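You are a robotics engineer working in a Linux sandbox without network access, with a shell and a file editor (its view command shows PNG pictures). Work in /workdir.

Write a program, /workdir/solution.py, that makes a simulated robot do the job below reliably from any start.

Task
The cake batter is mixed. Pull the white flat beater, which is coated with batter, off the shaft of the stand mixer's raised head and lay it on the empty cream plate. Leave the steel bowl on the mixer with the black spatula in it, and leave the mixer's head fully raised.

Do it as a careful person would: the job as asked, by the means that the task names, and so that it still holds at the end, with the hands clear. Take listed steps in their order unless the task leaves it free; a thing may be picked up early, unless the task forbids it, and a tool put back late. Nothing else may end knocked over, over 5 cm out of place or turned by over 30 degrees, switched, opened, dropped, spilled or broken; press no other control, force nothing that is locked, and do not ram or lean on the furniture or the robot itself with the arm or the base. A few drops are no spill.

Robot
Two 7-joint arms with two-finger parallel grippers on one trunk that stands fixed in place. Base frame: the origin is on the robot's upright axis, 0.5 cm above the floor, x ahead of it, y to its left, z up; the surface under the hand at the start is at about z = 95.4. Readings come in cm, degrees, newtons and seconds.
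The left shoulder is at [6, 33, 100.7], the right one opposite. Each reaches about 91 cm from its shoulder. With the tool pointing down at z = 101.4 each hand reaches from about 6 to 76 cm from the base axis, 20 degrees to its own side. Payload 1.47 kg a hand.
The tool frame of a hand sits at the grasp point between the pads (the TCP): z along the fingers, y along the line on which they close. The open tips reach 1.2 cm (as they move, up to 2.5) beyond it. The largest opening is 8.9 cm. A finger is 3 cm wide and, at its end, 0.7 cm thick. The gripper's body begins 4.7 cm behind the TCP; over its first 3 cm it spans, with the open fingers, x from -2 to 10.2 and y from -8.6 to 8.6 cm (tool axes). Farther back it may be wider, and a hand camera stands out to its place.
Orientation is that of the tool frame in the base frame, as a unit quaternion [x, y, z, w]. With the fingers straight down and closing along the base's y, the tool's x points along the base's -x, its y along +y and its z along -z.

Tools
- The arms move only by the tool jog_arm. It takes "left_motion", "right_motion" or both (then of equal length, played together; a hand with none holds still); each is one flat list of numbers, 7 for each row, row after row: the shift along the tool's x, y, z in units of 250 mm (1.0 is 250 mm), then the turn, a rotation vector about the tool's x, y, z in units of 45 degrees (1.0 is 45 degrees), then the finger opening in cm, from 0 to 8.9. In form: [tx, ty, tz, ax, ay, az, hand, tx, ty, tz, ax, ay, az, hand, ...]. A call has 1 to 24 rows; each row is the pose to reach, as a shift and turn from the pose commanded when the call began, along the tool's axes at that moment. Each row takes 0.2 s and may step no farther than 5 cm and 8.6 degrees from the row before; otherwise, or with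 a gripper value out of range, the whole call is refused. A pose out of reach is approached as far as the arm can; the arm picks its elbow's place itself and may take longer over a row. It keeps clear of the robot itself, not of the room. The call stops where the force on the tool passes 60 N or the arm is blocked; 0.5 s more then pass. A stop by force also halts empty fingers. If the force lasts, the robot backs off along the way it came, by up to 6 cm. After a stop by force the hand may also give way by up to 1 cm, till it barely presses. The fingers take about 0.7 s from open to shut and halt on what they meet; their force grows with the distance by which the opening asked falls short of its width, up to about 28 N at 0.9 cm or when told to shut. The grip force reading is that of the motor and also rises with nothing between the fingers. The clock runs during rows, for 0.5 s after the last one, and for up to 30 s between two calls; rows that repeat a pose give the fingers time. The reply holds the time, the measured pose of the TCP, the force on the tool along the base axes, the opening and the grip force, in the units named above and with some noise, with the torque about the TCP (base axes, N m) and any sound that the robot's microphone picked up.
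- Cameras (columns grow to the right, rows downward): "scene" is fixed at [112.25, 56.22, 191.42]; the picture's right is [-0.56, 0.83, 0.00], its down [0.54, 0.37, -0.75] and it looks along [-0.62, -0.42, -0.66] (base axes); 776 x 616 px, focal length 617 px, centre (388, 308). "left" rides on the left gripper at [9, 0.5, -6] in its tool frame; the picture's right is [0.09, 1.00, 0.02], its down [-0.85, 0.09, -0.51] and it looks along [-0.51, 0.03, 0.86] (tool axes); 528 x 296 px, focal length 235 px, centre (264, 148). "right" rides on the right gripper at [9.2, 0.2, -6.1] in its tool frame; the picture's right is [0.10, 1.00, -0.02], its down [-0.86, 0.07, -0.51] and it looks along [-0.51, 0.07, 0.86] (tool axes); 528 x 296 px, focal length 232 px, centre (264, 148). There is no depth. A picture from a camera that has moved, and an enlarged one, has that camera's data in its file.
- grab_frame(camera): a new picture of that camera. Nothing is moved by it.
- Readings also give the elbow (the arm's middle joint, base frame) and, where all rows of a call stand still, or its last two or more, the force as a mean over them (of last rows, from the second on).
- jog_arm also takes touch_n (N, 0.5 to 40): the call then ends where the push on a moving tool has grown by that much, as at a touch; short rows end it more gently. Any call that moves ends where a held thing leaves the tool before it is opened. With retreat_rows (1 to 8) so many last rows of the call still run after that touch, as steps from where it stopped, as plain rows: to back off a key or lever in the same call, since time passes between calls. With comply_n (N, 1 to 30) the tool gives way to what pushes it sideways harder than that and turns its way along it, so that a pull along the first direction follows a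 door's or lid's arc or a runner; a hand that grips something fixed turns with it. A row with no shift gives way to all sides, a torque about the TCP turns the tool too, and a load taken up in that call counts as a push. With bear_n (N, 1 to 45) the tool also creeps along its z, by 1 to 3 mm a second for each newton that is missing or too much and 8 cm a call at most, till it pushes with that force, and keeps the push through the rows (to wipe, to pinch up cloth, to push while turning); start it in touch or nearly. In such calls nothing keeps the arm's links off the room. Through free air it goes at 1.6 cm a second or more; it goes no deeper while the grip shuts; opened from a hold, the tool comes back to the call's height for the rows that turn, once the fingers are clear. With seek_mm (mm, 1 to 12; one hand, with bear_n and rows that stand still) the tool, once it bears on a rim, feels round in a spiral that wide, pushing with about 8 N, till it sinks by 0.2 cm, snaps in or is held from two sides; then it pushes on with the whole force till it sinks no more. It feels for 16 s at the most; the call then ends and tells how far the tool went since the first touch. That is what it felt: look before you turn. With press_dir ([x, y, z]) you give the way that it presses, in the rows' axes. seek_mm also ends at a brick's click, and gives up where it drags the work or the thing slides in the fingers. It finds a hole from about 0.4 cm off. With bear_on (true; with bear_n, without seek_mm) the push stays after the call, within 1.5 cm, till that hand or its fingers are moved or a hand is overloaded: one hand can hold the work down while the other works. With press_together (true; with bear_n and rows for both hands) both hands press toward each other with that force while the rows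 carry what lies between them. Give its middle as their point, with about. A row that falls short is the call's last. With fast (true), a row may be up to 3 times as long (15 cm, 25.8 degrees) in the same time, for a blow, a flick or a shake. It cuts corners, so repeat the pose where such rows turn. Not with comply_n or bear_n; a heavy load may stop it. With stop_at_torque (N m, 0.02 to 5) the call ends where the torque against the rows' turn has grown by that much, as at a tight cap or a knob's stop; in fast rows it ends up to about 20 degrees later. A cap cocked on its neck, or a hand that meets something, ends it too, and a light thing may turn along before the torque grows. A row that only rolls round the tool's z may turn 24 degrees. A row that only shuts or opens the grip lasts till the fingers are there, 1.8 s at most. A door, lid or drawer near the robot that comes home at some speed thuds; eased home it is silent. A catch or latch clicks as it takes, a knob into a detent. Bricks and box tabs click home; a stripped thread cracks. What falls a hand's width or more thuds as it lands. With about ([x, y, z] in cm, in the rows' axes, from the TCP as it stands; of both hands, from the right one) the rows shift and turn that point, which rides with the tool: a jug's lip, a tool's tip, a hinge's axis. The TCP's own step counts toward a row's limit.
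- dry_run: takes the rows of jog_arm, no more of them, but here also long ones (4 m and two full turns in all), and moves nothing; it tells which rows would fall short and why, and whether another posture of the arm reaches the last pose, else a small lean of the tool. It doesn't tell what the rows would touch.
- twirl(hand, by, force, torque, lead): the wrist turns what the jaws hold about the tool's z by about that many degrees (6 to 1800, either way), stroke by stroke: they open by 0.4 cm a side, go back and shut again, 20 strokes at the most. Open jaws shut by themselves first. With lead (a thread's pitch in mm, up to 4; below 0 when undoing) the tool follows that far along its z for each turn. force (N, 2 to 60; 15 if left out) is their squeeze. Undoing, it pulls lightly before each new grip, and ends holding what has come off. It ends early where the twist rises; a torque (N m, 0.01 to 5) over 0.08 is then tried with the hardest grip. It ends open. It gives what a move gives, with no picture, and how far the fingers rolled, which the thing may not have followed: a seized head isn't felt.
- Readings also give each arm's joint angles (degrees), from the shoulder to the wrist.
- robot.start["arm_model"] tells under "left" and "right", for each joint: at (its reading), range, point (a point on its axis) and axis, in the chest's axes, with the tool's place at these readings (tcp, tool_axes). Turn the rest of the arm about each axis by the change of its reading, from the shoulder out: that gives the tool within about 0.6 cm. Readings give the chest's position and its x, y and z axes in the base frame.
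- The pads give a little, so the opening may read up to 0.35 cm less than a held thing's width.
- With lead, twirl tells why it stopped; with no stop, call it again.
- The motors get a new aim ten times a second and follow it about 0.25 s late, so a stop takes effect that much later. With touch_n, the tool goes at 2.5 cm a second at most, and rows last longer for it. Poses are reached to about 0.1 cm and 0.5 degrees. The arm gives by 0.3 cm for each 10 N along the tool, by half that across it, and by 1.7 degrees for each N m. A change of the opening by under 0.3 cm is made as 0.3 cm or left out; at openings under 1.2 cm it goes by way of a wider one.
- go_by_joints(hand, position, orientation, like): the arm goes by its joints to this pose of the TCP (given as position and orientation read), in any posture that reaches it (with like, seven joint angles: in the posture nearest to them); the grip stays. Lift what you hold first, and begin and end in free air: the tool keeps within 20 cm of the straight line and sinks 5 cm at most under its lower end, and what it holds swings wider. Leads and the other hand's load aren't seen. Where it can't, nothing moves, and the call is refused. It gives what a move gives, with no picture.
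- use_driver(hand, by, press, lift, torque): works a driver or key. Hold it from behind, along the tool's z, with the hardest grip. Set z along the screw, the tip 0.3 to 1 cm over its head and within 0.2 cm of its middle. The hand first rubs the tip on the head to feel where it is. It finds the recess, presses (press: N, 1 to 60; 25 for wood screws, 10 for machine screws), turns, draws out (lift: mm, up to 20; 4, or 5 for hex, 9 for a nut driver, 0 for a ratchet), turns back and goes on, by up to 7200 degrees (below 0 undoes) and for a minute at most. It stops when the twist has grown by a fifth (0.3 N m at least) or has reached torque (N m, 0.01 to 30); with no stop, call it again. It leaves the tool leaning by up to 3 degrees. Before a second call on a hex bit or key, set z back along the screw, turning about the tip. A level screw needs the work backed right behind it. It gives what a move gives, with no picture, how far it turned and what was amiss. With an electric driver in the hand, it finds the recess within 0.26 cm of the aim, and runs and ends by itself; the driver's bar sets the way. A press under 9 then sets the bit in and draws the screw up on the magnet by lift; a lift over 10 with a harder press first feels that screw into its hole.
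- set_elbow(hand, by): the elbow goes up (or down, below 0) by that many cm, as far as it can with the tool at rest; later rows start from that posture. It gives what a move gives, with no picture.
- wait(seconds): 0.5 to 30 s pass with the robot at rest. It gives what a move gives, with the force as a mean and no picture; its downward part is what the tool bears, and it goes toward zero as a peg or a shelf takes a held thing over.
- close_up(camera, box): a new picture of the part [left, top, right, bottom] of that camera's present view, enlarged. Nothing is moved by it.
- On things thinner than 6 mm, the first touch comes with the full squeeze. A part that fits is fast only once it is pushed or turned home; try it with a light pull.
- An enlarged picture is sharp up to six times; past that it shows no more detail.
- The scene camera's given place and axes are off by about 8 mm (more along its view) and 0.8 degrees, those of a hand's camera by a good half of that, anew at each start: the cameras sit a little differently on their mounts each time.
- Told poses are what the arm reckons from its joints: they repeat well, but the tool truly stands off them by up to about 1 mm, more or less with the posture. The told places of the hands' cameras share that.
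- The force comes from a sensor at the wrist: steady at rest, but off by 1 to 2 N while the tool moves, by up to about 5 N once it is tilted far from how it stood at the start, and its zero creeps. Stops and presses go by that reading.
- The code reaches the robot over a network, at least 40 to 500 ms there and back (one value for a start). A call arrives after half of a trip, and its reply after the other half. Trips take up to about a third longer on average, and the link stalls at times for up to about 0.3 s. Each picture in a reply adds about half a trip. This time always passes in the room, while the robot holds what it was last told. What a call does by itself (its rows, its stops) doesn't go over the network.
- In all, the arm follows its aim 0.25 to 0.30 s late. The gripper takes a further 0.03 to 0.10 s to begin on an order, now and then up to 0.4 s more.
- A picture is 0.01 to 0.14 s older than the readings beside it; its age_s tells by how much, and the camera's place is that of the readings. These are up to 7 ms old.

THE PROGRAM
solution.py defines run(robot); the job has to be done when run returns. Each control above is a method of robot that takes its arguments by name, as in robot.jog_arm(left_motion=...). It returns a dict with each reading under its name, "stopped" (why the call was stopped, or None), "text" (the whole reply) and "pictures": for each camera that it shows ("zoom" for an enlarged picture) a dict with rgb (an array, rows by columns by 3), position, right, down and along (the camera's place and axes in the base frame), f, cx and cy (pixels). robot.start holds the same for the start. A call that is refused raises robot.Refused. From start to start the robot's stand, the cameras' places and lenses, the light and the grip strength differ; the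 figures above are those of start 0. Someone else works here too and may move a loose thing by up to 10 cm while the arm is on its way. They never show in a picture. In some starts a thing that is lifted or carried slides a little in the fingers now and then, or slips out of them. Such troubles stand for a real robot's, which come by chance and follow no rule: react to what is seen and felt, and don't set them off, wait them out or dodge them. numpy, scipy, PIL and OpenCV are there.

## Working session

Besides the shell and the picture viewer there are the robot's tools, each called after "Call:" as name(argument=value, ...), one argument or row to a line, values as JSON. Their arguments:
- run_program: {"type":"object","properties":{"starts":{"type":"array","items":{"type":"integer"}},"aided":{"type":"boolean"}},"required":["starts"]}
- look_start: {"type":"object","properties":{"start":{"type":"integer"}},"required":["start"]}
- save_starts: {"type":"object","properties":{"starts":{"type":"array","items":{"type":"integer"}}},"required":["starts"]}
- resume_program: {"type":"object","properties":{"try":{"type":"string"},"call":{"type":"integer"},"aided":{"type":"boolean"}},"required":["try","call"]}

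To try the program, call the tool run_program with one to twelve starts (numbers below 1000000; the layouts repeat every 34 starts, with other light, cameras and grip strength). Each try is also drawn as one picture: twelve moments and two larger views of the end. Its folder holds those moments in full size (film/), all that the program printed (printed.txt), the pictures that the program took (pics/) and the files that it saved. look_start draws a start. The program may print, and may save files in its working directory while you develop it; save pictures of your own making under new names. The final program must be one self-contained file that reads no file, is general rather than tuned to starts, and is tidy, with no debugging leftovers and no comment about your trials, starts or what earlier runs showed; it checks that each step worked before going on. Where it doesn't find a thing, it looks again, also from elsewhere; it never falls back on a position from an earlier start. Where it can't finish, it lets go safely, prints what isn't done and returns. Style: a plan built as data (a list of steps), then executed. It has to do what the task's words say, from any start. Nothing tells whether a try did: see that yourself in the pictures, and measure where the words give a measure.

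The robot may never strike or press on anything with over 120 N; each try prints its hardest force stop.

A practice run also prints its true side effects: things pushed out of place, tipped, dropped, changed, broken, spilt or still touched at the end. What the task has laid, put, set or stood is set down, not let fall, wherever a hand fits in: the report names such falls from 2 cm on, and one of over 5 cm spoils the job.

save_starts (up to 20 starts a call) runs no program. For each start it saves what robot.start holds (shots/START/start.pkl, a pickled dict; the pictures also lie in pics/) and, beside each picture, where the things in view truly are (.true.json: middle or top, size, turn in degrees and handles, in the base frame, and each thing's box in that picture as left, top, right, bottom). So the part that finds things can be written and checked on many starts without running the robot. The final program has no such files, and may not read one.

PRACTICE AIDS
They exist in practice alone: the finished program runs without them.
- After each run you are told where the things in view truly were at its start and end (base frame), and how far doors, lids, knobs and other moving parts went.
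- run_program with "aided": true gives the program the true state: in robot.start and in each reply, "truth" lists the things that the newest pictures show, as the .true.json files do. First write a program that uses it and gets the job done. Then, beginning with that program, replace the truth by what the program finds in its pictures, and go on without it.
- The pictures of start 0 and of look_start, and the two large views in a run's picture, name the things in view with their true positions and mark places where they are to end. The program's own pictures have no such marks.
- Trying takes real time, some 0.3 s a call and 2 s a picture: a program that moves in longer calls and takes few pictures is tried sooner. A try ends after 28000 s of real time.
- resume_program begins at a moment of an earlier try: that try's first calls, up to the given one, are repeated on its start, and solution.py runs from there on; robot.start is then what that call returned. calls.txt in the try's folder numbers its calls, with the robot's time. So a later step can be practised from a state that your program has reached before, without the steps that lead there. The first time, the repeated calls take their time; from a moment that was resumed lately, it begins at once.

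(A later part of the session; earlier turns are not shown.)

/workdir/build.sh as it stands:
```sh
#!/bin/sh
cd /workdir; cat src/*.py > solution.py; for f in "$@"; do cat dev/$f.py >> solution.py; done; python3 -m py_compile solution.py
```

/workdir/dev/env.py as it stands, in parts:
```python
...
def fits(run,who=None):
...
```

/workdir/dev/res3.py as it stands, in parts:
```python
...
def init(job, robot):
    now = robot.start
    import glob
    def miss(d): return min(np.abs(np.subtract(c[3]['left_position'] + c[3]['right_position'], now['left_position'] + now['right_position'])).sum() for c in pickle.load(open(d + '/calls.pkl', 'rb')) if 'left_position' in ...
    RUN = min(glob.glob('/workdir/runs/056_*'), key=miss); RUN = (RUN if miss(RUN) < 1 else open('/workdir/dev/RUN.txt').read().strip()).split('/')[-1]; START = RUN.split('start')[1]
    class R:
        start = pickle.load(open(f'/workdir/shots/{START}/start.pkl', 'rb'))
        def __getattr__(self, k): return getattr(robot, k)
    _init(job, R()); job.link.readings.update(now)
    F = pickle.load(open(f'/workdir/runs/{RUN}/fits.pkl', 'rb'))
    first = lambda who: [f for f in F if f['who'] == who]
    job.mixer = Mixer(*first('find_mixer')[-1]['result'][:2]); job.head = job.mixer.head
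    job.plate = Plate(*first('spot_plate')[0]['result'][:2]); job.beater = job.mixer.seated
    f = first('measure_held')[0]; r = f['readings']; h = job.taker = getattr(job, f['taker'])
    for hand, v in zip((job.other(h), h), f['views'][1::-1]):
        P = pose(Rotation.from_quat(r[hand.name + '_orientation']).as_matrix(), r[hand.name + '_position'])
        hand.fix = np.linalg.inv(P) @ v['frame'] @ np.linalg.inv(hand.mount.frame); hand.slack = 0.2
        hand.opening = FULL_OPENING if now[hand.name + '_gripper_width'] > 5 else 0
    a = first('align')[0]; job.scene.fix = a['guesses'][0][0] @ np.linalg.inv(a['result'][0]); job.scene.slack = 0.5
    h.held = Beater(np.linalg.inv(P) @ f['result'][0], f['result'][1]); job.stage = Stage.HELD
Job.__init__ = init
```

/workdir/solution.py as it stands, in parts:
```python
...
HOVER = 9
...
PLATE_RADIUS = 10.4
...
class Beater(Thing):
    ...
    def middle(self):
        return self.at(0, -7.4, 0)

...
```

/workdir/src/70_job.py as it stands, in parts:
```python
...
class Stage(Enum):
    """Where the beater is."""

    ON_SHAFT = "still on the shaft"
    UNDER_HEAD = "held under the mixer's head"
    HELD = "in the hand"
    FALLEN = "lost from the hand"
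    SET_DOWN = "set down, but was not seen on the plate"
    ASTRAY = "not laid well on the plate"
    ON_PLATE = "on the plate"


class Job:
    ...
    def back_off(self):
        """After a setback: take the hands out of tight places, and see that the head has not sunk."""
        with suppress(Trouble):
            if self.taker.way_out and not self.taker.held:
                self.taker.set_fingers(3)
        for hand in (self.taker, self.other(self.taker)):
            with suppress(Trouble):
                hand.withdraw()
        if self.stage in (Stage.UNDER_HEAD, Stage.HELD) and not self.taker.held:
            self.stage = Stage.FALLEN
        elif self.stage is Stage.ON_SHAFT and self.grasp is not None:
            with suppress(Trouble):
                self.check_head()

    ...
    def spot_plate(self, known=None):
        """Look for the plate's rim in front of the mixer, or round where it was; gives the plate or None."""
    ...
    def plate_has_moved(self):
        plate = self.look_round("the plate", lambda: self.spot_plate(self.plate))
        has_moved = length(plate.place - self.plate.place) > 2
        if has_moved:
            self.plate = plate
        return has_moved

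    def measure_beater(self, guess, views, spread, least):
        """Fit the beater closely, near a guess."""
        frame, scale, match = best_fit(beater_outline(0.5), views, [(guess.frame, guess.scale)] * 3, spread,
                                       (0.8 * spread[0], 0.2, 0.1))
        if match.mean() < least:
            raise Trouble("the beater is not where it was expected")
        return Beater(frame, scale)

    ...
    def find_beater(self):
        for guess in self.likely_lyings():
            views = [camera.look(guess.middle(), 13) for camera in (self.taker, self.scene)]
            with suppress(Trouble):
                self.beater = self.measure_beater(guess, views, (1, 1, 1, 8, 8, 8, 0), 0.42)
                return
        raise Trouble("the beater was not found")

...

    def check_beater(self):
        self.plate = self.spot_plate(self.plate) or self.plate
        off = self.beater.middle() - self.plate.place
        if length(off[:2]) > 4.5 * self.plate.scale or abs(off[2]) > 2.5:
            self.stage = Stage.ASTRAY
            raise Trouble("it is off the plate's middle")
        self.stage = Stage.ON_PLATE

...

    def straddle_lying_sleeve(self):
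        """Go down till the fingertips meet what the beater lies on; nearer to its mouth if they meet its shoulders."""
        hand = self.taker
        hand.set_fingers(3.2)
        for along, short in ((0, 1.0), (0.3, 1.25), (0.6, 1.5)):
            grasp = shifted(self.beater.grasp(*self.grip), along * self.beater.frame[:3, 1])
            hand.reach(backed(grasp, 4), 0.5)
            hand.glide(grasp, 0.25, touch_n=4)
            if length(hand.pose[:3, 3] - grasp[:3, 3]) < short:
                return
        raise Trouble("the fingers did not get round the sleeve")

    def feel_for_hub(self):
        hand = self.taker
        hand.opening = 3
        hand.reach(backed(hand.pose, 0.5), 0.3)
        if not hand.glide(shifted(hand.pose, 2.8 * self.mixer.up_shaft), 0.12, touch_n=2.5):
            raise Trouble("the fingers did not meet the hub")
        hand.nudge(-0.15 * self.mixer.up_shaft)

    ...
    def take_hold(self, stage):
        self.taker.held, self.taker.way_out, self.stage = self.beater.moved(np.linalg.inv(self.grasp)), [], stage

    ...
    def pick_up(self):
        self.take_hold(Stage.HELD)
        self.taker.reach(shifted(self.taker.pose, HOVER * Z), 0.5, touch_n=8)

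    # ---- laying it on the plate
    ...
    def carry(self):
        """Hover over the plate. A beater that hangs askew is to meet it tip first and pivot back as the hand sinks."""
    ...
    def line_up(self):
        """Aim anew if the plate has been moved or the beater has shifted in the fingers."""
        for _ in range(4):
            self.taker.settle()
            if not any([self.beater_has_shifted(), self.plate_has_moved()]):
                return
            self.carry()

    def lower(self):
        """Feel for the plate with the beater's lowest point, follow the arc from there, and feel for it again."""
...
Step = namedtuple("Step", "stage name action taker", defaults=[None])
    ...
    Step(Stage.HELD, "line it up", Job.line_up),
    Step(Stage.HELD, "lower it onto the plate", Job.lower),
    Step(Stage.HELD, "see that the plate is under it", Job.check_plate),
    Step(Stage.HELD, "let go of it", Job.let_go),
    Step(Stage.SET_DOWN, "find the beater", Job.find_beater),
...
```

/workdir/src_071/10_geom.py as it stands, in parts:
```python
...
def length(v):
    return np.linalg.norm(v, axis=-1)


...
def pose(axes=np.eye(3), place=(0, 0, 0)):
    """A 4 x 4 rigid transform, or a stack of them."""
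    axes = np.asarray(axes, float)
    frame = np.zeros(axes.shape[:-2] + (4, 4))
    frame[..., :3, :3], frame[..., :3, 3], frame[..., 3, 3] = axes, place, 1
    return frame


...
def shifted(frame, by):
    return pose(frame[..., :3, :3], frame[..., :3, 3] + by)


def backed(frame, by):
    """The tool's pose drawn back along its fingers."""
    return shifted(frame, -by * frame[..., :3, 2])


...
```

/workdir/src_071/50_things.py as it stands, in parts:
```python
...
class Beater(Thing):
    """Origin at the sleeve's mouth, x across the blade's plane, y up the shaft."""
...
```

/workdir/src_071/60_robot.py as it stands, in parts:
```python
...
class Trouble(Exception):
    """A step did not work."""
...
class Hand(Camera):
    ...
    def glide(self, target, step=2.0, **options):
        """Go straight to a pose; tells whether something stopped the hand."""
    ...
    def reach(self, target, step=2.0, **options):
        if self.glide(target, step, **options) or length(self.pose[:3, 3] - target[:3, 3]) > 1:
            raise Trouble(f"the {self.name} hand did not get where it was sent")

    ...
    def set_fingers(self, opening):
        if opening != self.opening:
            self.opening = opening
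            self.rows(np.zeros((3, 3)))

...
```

```bash
cd /workdir && f() { sed -E 's/ M \[[^]]*\]//; s/stopped in row.*/STOP/; s/hop (right|left) ([0-9]+) \[[^]]*\]/hop \2/; s/ g \[[^]]*\]//' | grep -E "IN|pitch|TROUBLE" | cut -c1-120; }; for s in 10223 10206 10211 10214 10221; do echo == $s; sed -n '/STEP lower the fingers/,/STEP carry/p' runs/078_start$s/dev_log.txt | grep -v " hop " | f | head -8; done; python - <<'E'
exec(open('/workdir/dev/env.py').read())
F=fits('078_start10223')
k=[i for i,f in enumerate(F) if f['who']=='measure_held'][1]
W=Image.new('RGB',(1500,420))
z=[f for f in F[:k] if f['step'].startswith('look at')][-1]
W.paste(Image.fromarray(z['views'][1].rgb).resize((500,397)),(0,0)); W.paste(Image.fromarray(F[k]['views'][2].rgb).resize((500,397)),(500,0)); W.paste(Image.fromarray(F[k]['views'][0].rgb),(1000,0)); W.save('/tmp/m.png')
E
```

```text
== 10223
    141 r [62.28, -22.47, 94.98] F [0.1, -0.2, -0.1] w 3.21 0.1 IN [5.2 0.  5.9]
    142 r [62.43, -22.48, 94.41] F [0.0, 0.0, 0.1] w 3.21 0.1 IN [ 5.2 -0.1  5.3]
    143 r [62.41, -22.48, 91.58] F [-0.2, 0.3, 1.3] w 3.21 0.5 IN [ 5.2 -0.1  2.5] STOP
    144 r [62.33, -22.83, 94.45] F [-0.1, 0.0, -0.2] w 3.21 0.0 IN [5.4 0.1 5.3]
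    145 r [62.48, -22.79, 91.72] F [-0.4, 0.6, 1.0] w 3.21 0.2 IN [ 5.4 -0.1  2.7] STOP
    146 r [62.41, -23.1, 94.48] F [0.2, -0.2, -0.1] w 3.21 0.1 IN [5.7 0.1 5.4]
    147 r [62.53, -23.0, 91.78] F [0.1, 0.8, 1.4] w 3.21 0.0 IN [ 5.7 -0.2  2.7] STOP
    148 r [62.44, -23.08, 91.8] F [0.0, -0.1, 1.0] w 1.8 28.2 IN [ 5.8 -0.   2.7]
== 10206
    121 r [69.37, -25.53, 96.77] F [-0.4, 0.1, -0.2] w 3.2 0.1 IN [ 5.2 -0.2  6. ]
    122 r [69.38, -25.55, 96.36] F [0.0, 0.0, -0.3] w 3.2 0.1 IN [ 5.2 -0.1  5.6]
    123 r [69.77, -25.25, 93.37] F [-0.3, 0.3, 0.7] w 3.2 0.1 IN [ 5.2 -0.2  2.6] STOP
    124 r [69.48, -25.79, 96.31] F [0.1, 0.2, -0.2] w 3.2 0.0 IN [ 5.5 -0.1  5.5]
    125 r [69.89, -25.53, 93.46] F [0.3, 0.3, 0.7] w 3.2 0.0 IN [ 5.5 -0.2  2.6] STOP
    126 r [69.89, -25.54, 93.47] F [-0.5, -0.3, 0.1] w 1.79 28.6 IN [ 5.6 -0.1  2.7]
    127 r [69.9, -25.49, 102.41] F [-0.1, 0.1, -2.7] w 1.79 28.2 IN [ 5.5 -0.   2.7]
  FIT   pitch -4 roll 8 grip at [-1.16 -1.15  0.31]
== 10211
    129 r [49.12, -24.96, 95.48] F [-0.1, -0.1, 0.1] w 3.2 0.0 IN [5.3 0.  5.8]
    130 r [49.17, -24.99, 94.98] F [0.0, -0.2, -0.1] w 3.2 0.1 IN [5.4 0.  5.3]
    131 r [49.21, -25.01, 91.74] F [-1.0, -0.2, 2.5] w 3.2 0.1 IN [5.4 0.  2.1] STOP
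    132 r [49.21, -25.01, 91.77] F [-0.2, 0.0, 1.0] w 1.76 25.9 IN [5.4 0.  2.1]
    133 r [49.19, -24.97, 100.73] F [-0.2, -0.1, -1.8] w 1.76 25.9 IN [ 3.2 -0.   6.1]
  FIT   pitch -56 roll -14 grip at [-0.49 -0.66  0.  ]
    215 r [58.31, -24.04, 100.4] F [0.1, 0.1, 0.2] w 3.2 0.0 IN [ 2.4 -0.1 10.9]
    216 r [58.31, -24.01, 99.85] F [0.1, 0.0, 0.4] w 3.2 0.0 IN [ 2.5 -0.2 10.3]
== 10214
    123 r [38.77, -39.88, 93.44] F [0.3, -0.4, -0.1] w 3.16 0.0 IN [ 5.3 -0.1  5.6]
    124 r [38.81, -39.79, 92.93] F [0.1, -0.3, 0.0] w 3.16 0.0 IN [ 5.2 -0.1  5.2]
    125 r [38.91, -39.97, 89.7] F [-0.2, -0.1, 0.5] w 3.16 0.1 IN [ 5.4 -0.2  1.9] STOP
    126 r [38.91, -39.97, 89.73] F [0.3, -0.1, 0.8] w 1.76 27.8 IN [ 5.4 -0.1  1.9]
    127 r [38.89, -39.98, 98.73] F [0.1, -0.3, -2.2] w 1.76 27.5 IN [ 5.  -0.   3.5]
  FIT   pitch -20 roll 12 grip at [-0.85 -1.2   0.2 ]
== 10221
    134 r [62.98, -34.61, 106.2] F [-0.2, -0.3, 0.1] w 3.25 0.2 IN [ 5.9 -0.1  5.9]
    135 r [62.97, -34.49, 105.61] F [-0.4, -0.1, 0.3] w 3.25 0.0 IN [5.7 0.  5.4]
    136 r [63.52, -34.74, 102.3] F [-0.3, 0.0, 0.9] w 3.25 0.6 IN [ 5.9 -0.1  2. ] STOP
    137 r [63.52, -34.74, 102.29] F [0.1, -0.3, 0.5] w 2.03 27.9 IN [ 5.9 -0.   2. ]
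    138 r [63.49, -34.71, 111.27] F [-0.4, -0.2, -1.7] w 1.99 27.7 IN [5.9 0.  2.1]
  FIT   pitch -4 roll 7 grip at [-0.73 -1.43  0.06]
```

View /tmp/m.png

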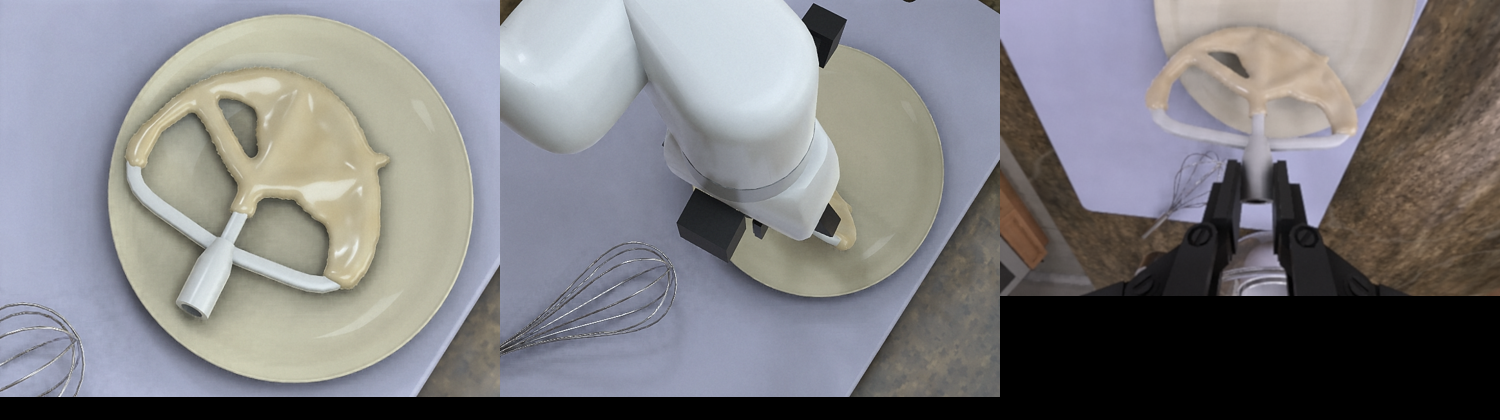

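```bash
cd /workdir && python - <<'E'
p='src/70_job.py'; s=open(p).read()
a=s.index('    def straddle_lying_sleeve'); b=s.index('    def feel_for_hub')
s=s[:a]+'''    def straddle_lying_sleeve(self):
        """Go down till the fingertips meet what the beater lies on. Leaning fingers need more room at its shoulders."""
        hand, lean = self.taker, abs(np.tan(np.radians(self.grip[1])))
        hand.set_fingers(3.2)
        for room in 0.75 * lean + np.array((0, 0.35)):
            grasp = shifted(self.beater.grasp(*self.grip), room * self.beater.frame[:3, 1])
            hand.reach(backed(grasp, 4.5), 0.5)
            hand.glide(grasp, 0.25, touch_n=4)
            if length(hand.pose[:3, 3] - grasp[:3, 3]) < 1.5:
                return
        raise Trouble("the fingers did not get round the sleeve")

'''+s[b:]
open(p,'w').write(s)
t=open('dev/res3.py').read().replace("h.held = Beater(np.linalg.inv(P) @ f['result'][0], f['result'][1]); job.stage = Stage.HELD","job.stage = Stage.FALLEN; job.grasp = h.pose")
open('dev/res6.py','w').write(t)
E
echo 078_start10223 > dev/RUN.txt; ./build.sh wrap res6; for s in 10223 10211; do grep -A2 "DROP" runs/078_start$s/dev_log.txt | cut -c1-90; grep -c REFUSED runs/078_start$s/dev_log.txt;  grep -m1 "STEP find the fallen" runs/078_start$s/dev_log.txt; done; sed -n 80,88p runs/078_start10223/calls.txt
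```

```text
TROUBLE? DROP [-0.1  -0.01  0.  ]
    82 r [57.34, -18.96, 107.54] F [0.0, -0.7, 0.4] M [0.09, 0.02, 0.05] w 6.0 0.0 heard: 
    83 r [57.36, -18.96, 107.55] F [0.1, -0.7, 0.6] M [0.1, 0.04, 0.05] w 0.0 18.2
0
STEP find the fallen beater t 117.0
TROUBLE? DROP [-6.84  3.14  0.  ]
    84 r [48.3, -22.66, 108.21] F [0.0, 0.1, 0.2] M [0.0, 0.02, -0.01] w 5.95 0.1 heard: t
    85 r [48.3, -22.66, 108.21] F [-0.1, -0.1, 0.1] M [0.02, 0.01, 0.0] w 0.0 20.9
0
STEP find the fallen beater t 122.0
80 112.1 s go_by_joints
81 113.7 s jog_arm
82 115.3 s jog_arm
83 117.0 s jog_arm
84 118.8 s jog_arm
85 120.7 s go_by_joints
86 122.0 s go_by_joints
87 123.3 s go_by_joints
88 124.6 s go_by_joints
```

Call:
save_starts(
  starts=[10223,10211],
)

```text
shots/10223: start.pkl, pics/000_scene.true.json, pics/000_right.true.json, pics/000_left.true.json
shots/10211: start.pkl, pics/000_scene.true.json, pics/000_right.true.json, pics/000_left.true.json
```

Call:
resume_program(
  try="078_start10223",
  call=83,
  aided=true,
)

```text
start 10223: the program ran to its end; ended at 265 s after 127 calls; force stops 0; side effects: whisk was pushed out of place; beater was dropped, not set down; picture: runs/080_start10223/film.png
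truly, at the start (base frame, cm): flat beater middle [51.2, 15.8, 113.1], turned 62.0 degrees; cream side plate middle [62.3, -15.9, 88.5], turned 51.0 degrees; glass jar lid middle [44.1, 60.5, 117.7], turned 96.0 degrees; ring biscuit middle [37.7, 56.3, 101.8], turned 23.0 degrees; ring biscuit middle [36.4, 60.2, 101.3], turned 2.0 degrees; ring biscuit middle [40.5, 54.0, 101.3], turned 60.0 degrees; ring biscuit middle [38.3, 62.8, 101.6], turned 100.0 degrees; ring biscuit middle [41.4, 58.1, 101.6], turned 91.0 degrees; ring biscuit middle [42.7, 59.0, 102.6], turned 117.0 degrees; ring biscuit middle [38.8, 57.6, 100.1], turned 83.0 degrees; ring biscuit middle [38.3, 61.4, 100.6], turned 146.0 degrees; ring biscuit middle [44.5, 55.3, 102.7], turned 92.0 degrees; ring biscuit middle [36.9, 64.3, 101.1], turned -118.0 degrees; ring biscuit middle [37.3, 56.7, 98.6], turned -134.0 degrees; ring biscuit middle [44.3, 53.9, 101.5], turned 98.0 degrees; ring biscuit middle [42.3, 54.6, 100.2], turned 125.0 degrees
truly, at the end (base frame, cm): flat beater middle [62.2, -15.7, 88.9], turned -30.0 degrees; cream side plate middle [62.6, -16.3, 88.5], turned 47.0 degrees; beater shaft middle [49.7, 21.8, 117.1], turned to 2.9 degrees (shut 0.0, open 360.0); mixer gear hub middle [49.6, 22.7, 119.4], turned to 1.2 degrees (shut 0.0, open 360.0); rubber spatula middle [50.4, 8.5, 101.9], turned -97.0 degrees; steel mixing bowl middle [51.5, 14.6, 97.6], turned 96.0 degrees; mixer head middle [47.3, 32.1, 116.1], turned to 57.0 degrees (shut 0.0, open 57.0); mixer speed dial middle [53.6, 34.3, 117.7], turned to 0.0 degrees (shut 0.0, open 180.0); stand mixer middle [49.4, 23.1, 97.3], turned 104.0 degrees; plastic chopping board middle [56.2, -21.3, 87.0], turned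 97.0 degrees; wire whisk middle [57.9, -41.7, 88.9], turned 51.0 degrees; vanilla bottle cap middle [53.1, -58.9, 104.1], turned 144.0 degrees
truly, parts that move: mixer head turns from 0 (shut) to 57 (open) degrees: 57 at the start, 57 to 57 on the way, 57 at the end; mixer gear hub turns from 0 (shut) to 360 (open) degrees: 0 at the start, -0.1 to 1.3 on the way, 1.2 at the end; mixer speed dial turns from 0 (shut) to 180 (open) degrees: 0 at the start, 0 to 0 on the way, 0 at the end; beater shaft turns from 0 (shut) to 360 (open) degrees: 0 at the start, -0.2 to 3.1 on the way, 2.9 at the end
could not carry the beater to the plate: the beater slipped out of the fingers
done: the beater lies on the plate
```

```bash
cd /workdir && ./build.sh; sed -n '/STEP lower the fingers/,/STEP find the fallen/p' runs/080_start10223/dev_log.txt | sed -E 's/ M \[[^]]*\]//; s/stopped in row.*/STOP/' | grep -E "IN|pitch|TROUBLE|hop" | cut -c1-170 | head -16; grep -E "MOVED" runs/080_start10223/dev_log.txt | cut -c1-120
```

```text
    40 r [62.25, -22.53, 94.85] F [0.0, -0.1, 0.1] w 3.21 0.0 IN [ 5.2 -0.   5.8] g [-0. -0.  1.]
    41 r [62.33, -22.61, 94.94] F [0.3, -0.2, 0.0] w 3.21 0.1 IN [ 5.3 -0.   5.8] g [0. 0. 1.]
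    42 r [62.39, -22.47, 91.58] F [0.0, 0.3, 1.6] w 3.21 0.1 IN [ 5.2 -0.2  2.5] g [0. 0. 1.] STOP
    43 r [62.32, -22.55, 91.62] F [-0.1, -0.1, 0.7] w 1.8 27.8 IN [ 5.3 -0.   2.5] g [0. 0. 1.]
    44 r [62.31, -22.53, 100.57] F [0.0, 0.0, -2.3] w 1.77 28.3 IN [2.8 0.  6.6] g [-0.  0.  1.]
  FIT   pitch -58 roll 10 grip at [-0.63 -0.37  0.34]
  TROUBLE? MOVED cream side plate [62.3, -16.2, 88.5] [62.2, -16.7, 89.0] t 174.7
  TROUBLE? MOVED wire whisk [54.9, -39.8, 89.0] [58.1, -42.0, 89.0] t 174.7
   . 49 hop right 1 [ 36.   6. -36.  85.  23.  81. -93.] [59.21, -22.59, 116.0] 0.0 heard: thud stopped (right hand): the held thing left the tool; the comm
  TROUBLE the beater slipped out of the fingers
    86 r [55.17, -30.19, 94.02] F [0.1, 0.1, -0.2] w 3.24 0.0 IN [ 5.3 -0.1  4.9] g [ 0. -0.  1.]
    87 r [55.17, -30.19, 93.93] F [0.3, 0.0, -0.1] w 3.24 0.0 IN [5.2 0.  4.8] g [-0. -0.  1.]
    88 r [55.22, -30.3, 90.08] F [0.0, 0.0, 0.2] w 3.24 0.3 IN [ 5.3 -0.1  1. ] g [-0. -0.  1.] STOP
    89 r [55.21, -30.3, 90.12] F [-0.2, 0.3, 1.1] w 1.77 27.9 IN [ 5.3 -0.1  1. ] g [-0. -0.  1.]
    90 r [55.24, -30.29, 99.11] F [0.1, -0.4, -2.3] w 1.77 28.0 IN [4.5 0.1 4.4] g [-0. -0.  1.]
  FIT   pitch -32 roll 9 grip at [-0.56 -0.92  0.19]
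  TROUBLE? MOVED cream side plate [62.3, -16.2, 88.5] [62.2, -16.7, 89.0] t 174.7
  TROUBLE? MOVED wire whisk [54.9, -39.8, 89.0] [58.1, -42.0, 89.0] t 174.7
  TROUBLE? MOVED cream side plate [62.2, -16.7, 89.0] [62.6, -16.3, 88.5] t 246.3
```

```bash
cd /workdir && python - <<'E'
p='src/70_job.py'; s=open(p).read()
def rep(a,b):
    global s
    assert s.count(a)==1,a
    s=s.replace(a,b)
rep('''    FALLEN = "lost''','''    OVER_PLATE = "held over the plate"
    FALLEN = "lost''')
rep('''        if self.stage in (Stage.UNDER_HEAD, Stage.HELD) and not self.taker.held:
            self.stage = Stage.FALLEN
''','''        if self.stage in (Stage.UNDER_HEAD, Stage.HELD, Stage.OVER_PLATE) and not self.taker.held:
            self.stage = Stage.FALLEN
        elif self.stage is Stage.OVER_PLATE:
            self.stage = Stage.HELD
''')
rep('''        self.take_hold(Stage.HELD)
        self.taker.reach(shifted(self.taker.pose, HOVER * Z), 0.5, touch_n=8)
''','''        """Lift the beater. In the dish the fingers get only a shallow hold, so from there it moves low and straight."""
        hand, to_middle = self.taker, (self.plate.place - self.beater.middle()) * (1, 1, 0)
        in_dish = length(to_middle) < 0.6 * PLATE_RADIUS * self.plate.scale
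        self.take_hold(Stage.OVER_PLATE if in_dish else Stage.HELD)
        self.laying = shifted(hand.pose, to_middle)[None]
        hand.reach(shifted(hand.pose, (3 if in_dish else HOVER) * Z), 0.5, touch_n=8)
''')
rep('''self.plate_has_moved()]):
                return
            self.carry()
''','''self.plate_has_moved()]):
                break
            self.carry()
        self.stage = Stage.OVER_PLATE
''')
for n in ("lower it onto the plate","see that the plate is under it","let go of it"):
    rep('Step(Stage.HELD, "%s"'%n,'Step(Stage.OVER_PLATE, "%s"'%n)
rep('''    def check_beater(self):
        self.plate = self.spot_plate(self.plate) or self.plate
''','''    def check_beater(self):
''')
rep('''                self.beater = self.measure_beater(guess, views, (1, 1, 1, 8, 8, 8, 0), 0.42)
''','''                self.beater = self.measure_beater(guess, views, (1, 1, 1, 8, 8, 8, 0), 0.42)
                self.plate = self.spot_plate(self.plate) or self.plate
''')
open(p,'w').write(s)
E
./build.sh && awk 'length>120' solution.py; ./build.sh wrap res6
```

```text
(no output)
```

Call:
resume_program(
  try="078_start10223",
  call=83,
  aided=true,
)

```text
start 10223: the program ran to its end; ended at 194 s after 71 calls; force stops 0; side effects: beater was dropped, not set down; picture: runs/081_start10223/film.png
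truly, at the start (base frame, cm): flat beater middle [51.2, 15.8, 113.1], turned 62.0 degrees; cream side plate middle [62.3, -15.9, 88.5], turned 51.0 degrees; glass jar lid middle [44.1, 60.5, 117.7], turned 96.0 degrees; ring biscuit middle [37.7, 56.3, 101.8], turned 23.0 degrees; ring biscuit middle [36.4, 60.2, 101.3], turned 2.0 degrees; ring biscuit middle [40.5, 54.0, 101.3], turned 60.0 degrees; ring biscuit middle [38.3, 62.8, 101.6], turned 100.0 degrees; ring biscuit middle [41.4, 58.1, 101.6], turned 91.0 degrees; ring biscuit middle [42.7, 59.0, 102.6], turned 117.0 degrees; ring biscuit middle [38.8, 57.6, 100.1], turned 83.0 degrees; ring biscuit middle [38.3, 61.4, 100.6], turned 146.0 degrees; ring biscuit middle [44.5, 55.3, 102.7], turned 92.0 degrees; ring biscuit middle [36.9, 64.3, 101.1], turned -118.0 degrees; ring biscuit middle [37.3, 56.7, 98.6], turned -134.0 degrees; ring biscuit middle [44.3, 53.9, 101.5], turned 98.0 degrees; ring biscuit middle [42.3, 54.6, 100.2], turned 125.0 degrees
truly, at the end (base frame, cm): flat beater middle [62.3, -16.1, 88.7], turned 16.0 degrees; cream side plate middle [62.0, -16.2, 88.5], turned 53.0 degrees; beater shaft middle [49.7, 21.8, 117.1], turned to 2.9 degrees (shut 0.0, open 360.0); mixer gear hub middle [49.6, 22.7, 119.4], turned to 1.2 degrees (shut 0.0, open 360.0); rubber spatula middle [50.4, 8.5, 101.9], turned -97.0 degrees; steel mixing bowl middle [51.5, 14.6, 97.6], turned 96.0 degrees; mixer head middle [47.3, 32.1, 116.1], turned to 57.0 degrees (shut 0.0, open 57.0); mixer speed dial middle [53.6, 34.3, 117.7], turned to 0.0 degrees (shut 0.0, open 180.0); stand mixer middle [49.4, 23.1, 97.3], turned 104.0 degrees; plastic chopping board middle [56.2, -21.3, 87.0], turned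 97.0 degrees; wire whisk middle [54.9, -39.8, 89.0], turned 66.0 degrees; vanilla bottle cap middle [53.1, -58.9, 104.1], turned 144.0 degrees
truly, parts that move: mixer gear hub turns from 0 (shut) to 360 (open) degrees: 1.2 at the start, 1.2 to 1.2 on the way, 1.2 at the end; beater shaft turns from 0 (shut) to 360 (open) degrees: 2.9 at the start, 2.9 to 2.9 on the way, 2.9 at the end; mixer head turns from 0 (shut) to 57 (open) degrees: 57 at the start, 57 to 57 on the way, 57 at the end; mixer speed dial turns from 0 (shut) to 180 (open) degrees: 0 at the start, 0 to 0 on the way, 0 at the end
done: the beater lies on the plate
```

```bash
cd /workdir && cat build.sh && ls src dev && wc -l src/*.py && cat dev/res5.py
```

```text
#!/bin/sh
cd /workdir; cat src/*.py > solution.py; for f in "$@"; do cat dev/$f.py >> solution.py; done; python3 -m py_compile solution.py
dev:
RUN.txt
aims.py
carry.py
e1.py
e2.py
e3.py
e4.py
e5.py
env.py
fix10233.pkl
fixed076
gstat.py
held.py
held2.py
held3.py
held4.py
held5.py
inhand.py
inject.py
jumps.py
kin.py
last.py
lg.sh
lib.py
lone.py
lone2.py
lone3.py
m1.png
modes.py
mont.py
once.py
piv.py
probe.py
remix.py
res.py
res2.py
res3.py
res4.py
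res5.py
res6.py
shaft.py
slips.py
sum.sh
t.py
tab.py
unused.py
wrap.py
x1.py
y1.py
y2.py
y3.py
y4.py
y5.py

src:
00_head.py
10_geom.py
20_shapes.py
25_vision.py
30_arm.py
40_plan.py
50_things.py
60_robot.py
70_job.py
   44 src/00_head.py
   55 src/10_geom.py
   69 src/20_shapes.py
  130 src/25_vision.py
   74 src/30_arm.py
  149 src/40_plan.py
  129 src/50_things.py
  192 src/60_robot.py
  561 src/70_job.py
 1403 total

_init = Job.__init__
def init(job, robot):
    """resume 071_start10233 right after the fall; mixer and plate as found on the same layout"""
    now = robot.start
    class R:
        start = pickle.load(open('/workdir/shots/10233/start.pkl', 'rb'))
        def __getattr__(self, k): return getattr(robot, k)
    _init(job, R()); job.link.readings.update(now); DEV['job'] = job
    F = pickle.load(open('/workdir/runs/069_start6867/fits.pkl', 'rb'))
    first = lambda who: [f for f in F if f['who'] == who]
    job.mixer = Mixer(*first('find_mixer')[-1]['result'][:2]); job.head = job.mixer.head
    job.plate = Plate(*first('spot_plate')[0]['result'][:2]); job.beater = job.mixer.seated
    job.taker = job.left; job.left.opening = 0; job.stage = Stage.FALLEN; job.grasp = job.left.pose
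    job.right.calibrate()
    job.scene.fix, job.left.fix = pickle.load(open('/workdir/dev/fix10233.pkl', 'rb')); job.scene.slack, job.left.slack = 0.5, 0.2
Job.__init__ = init
```

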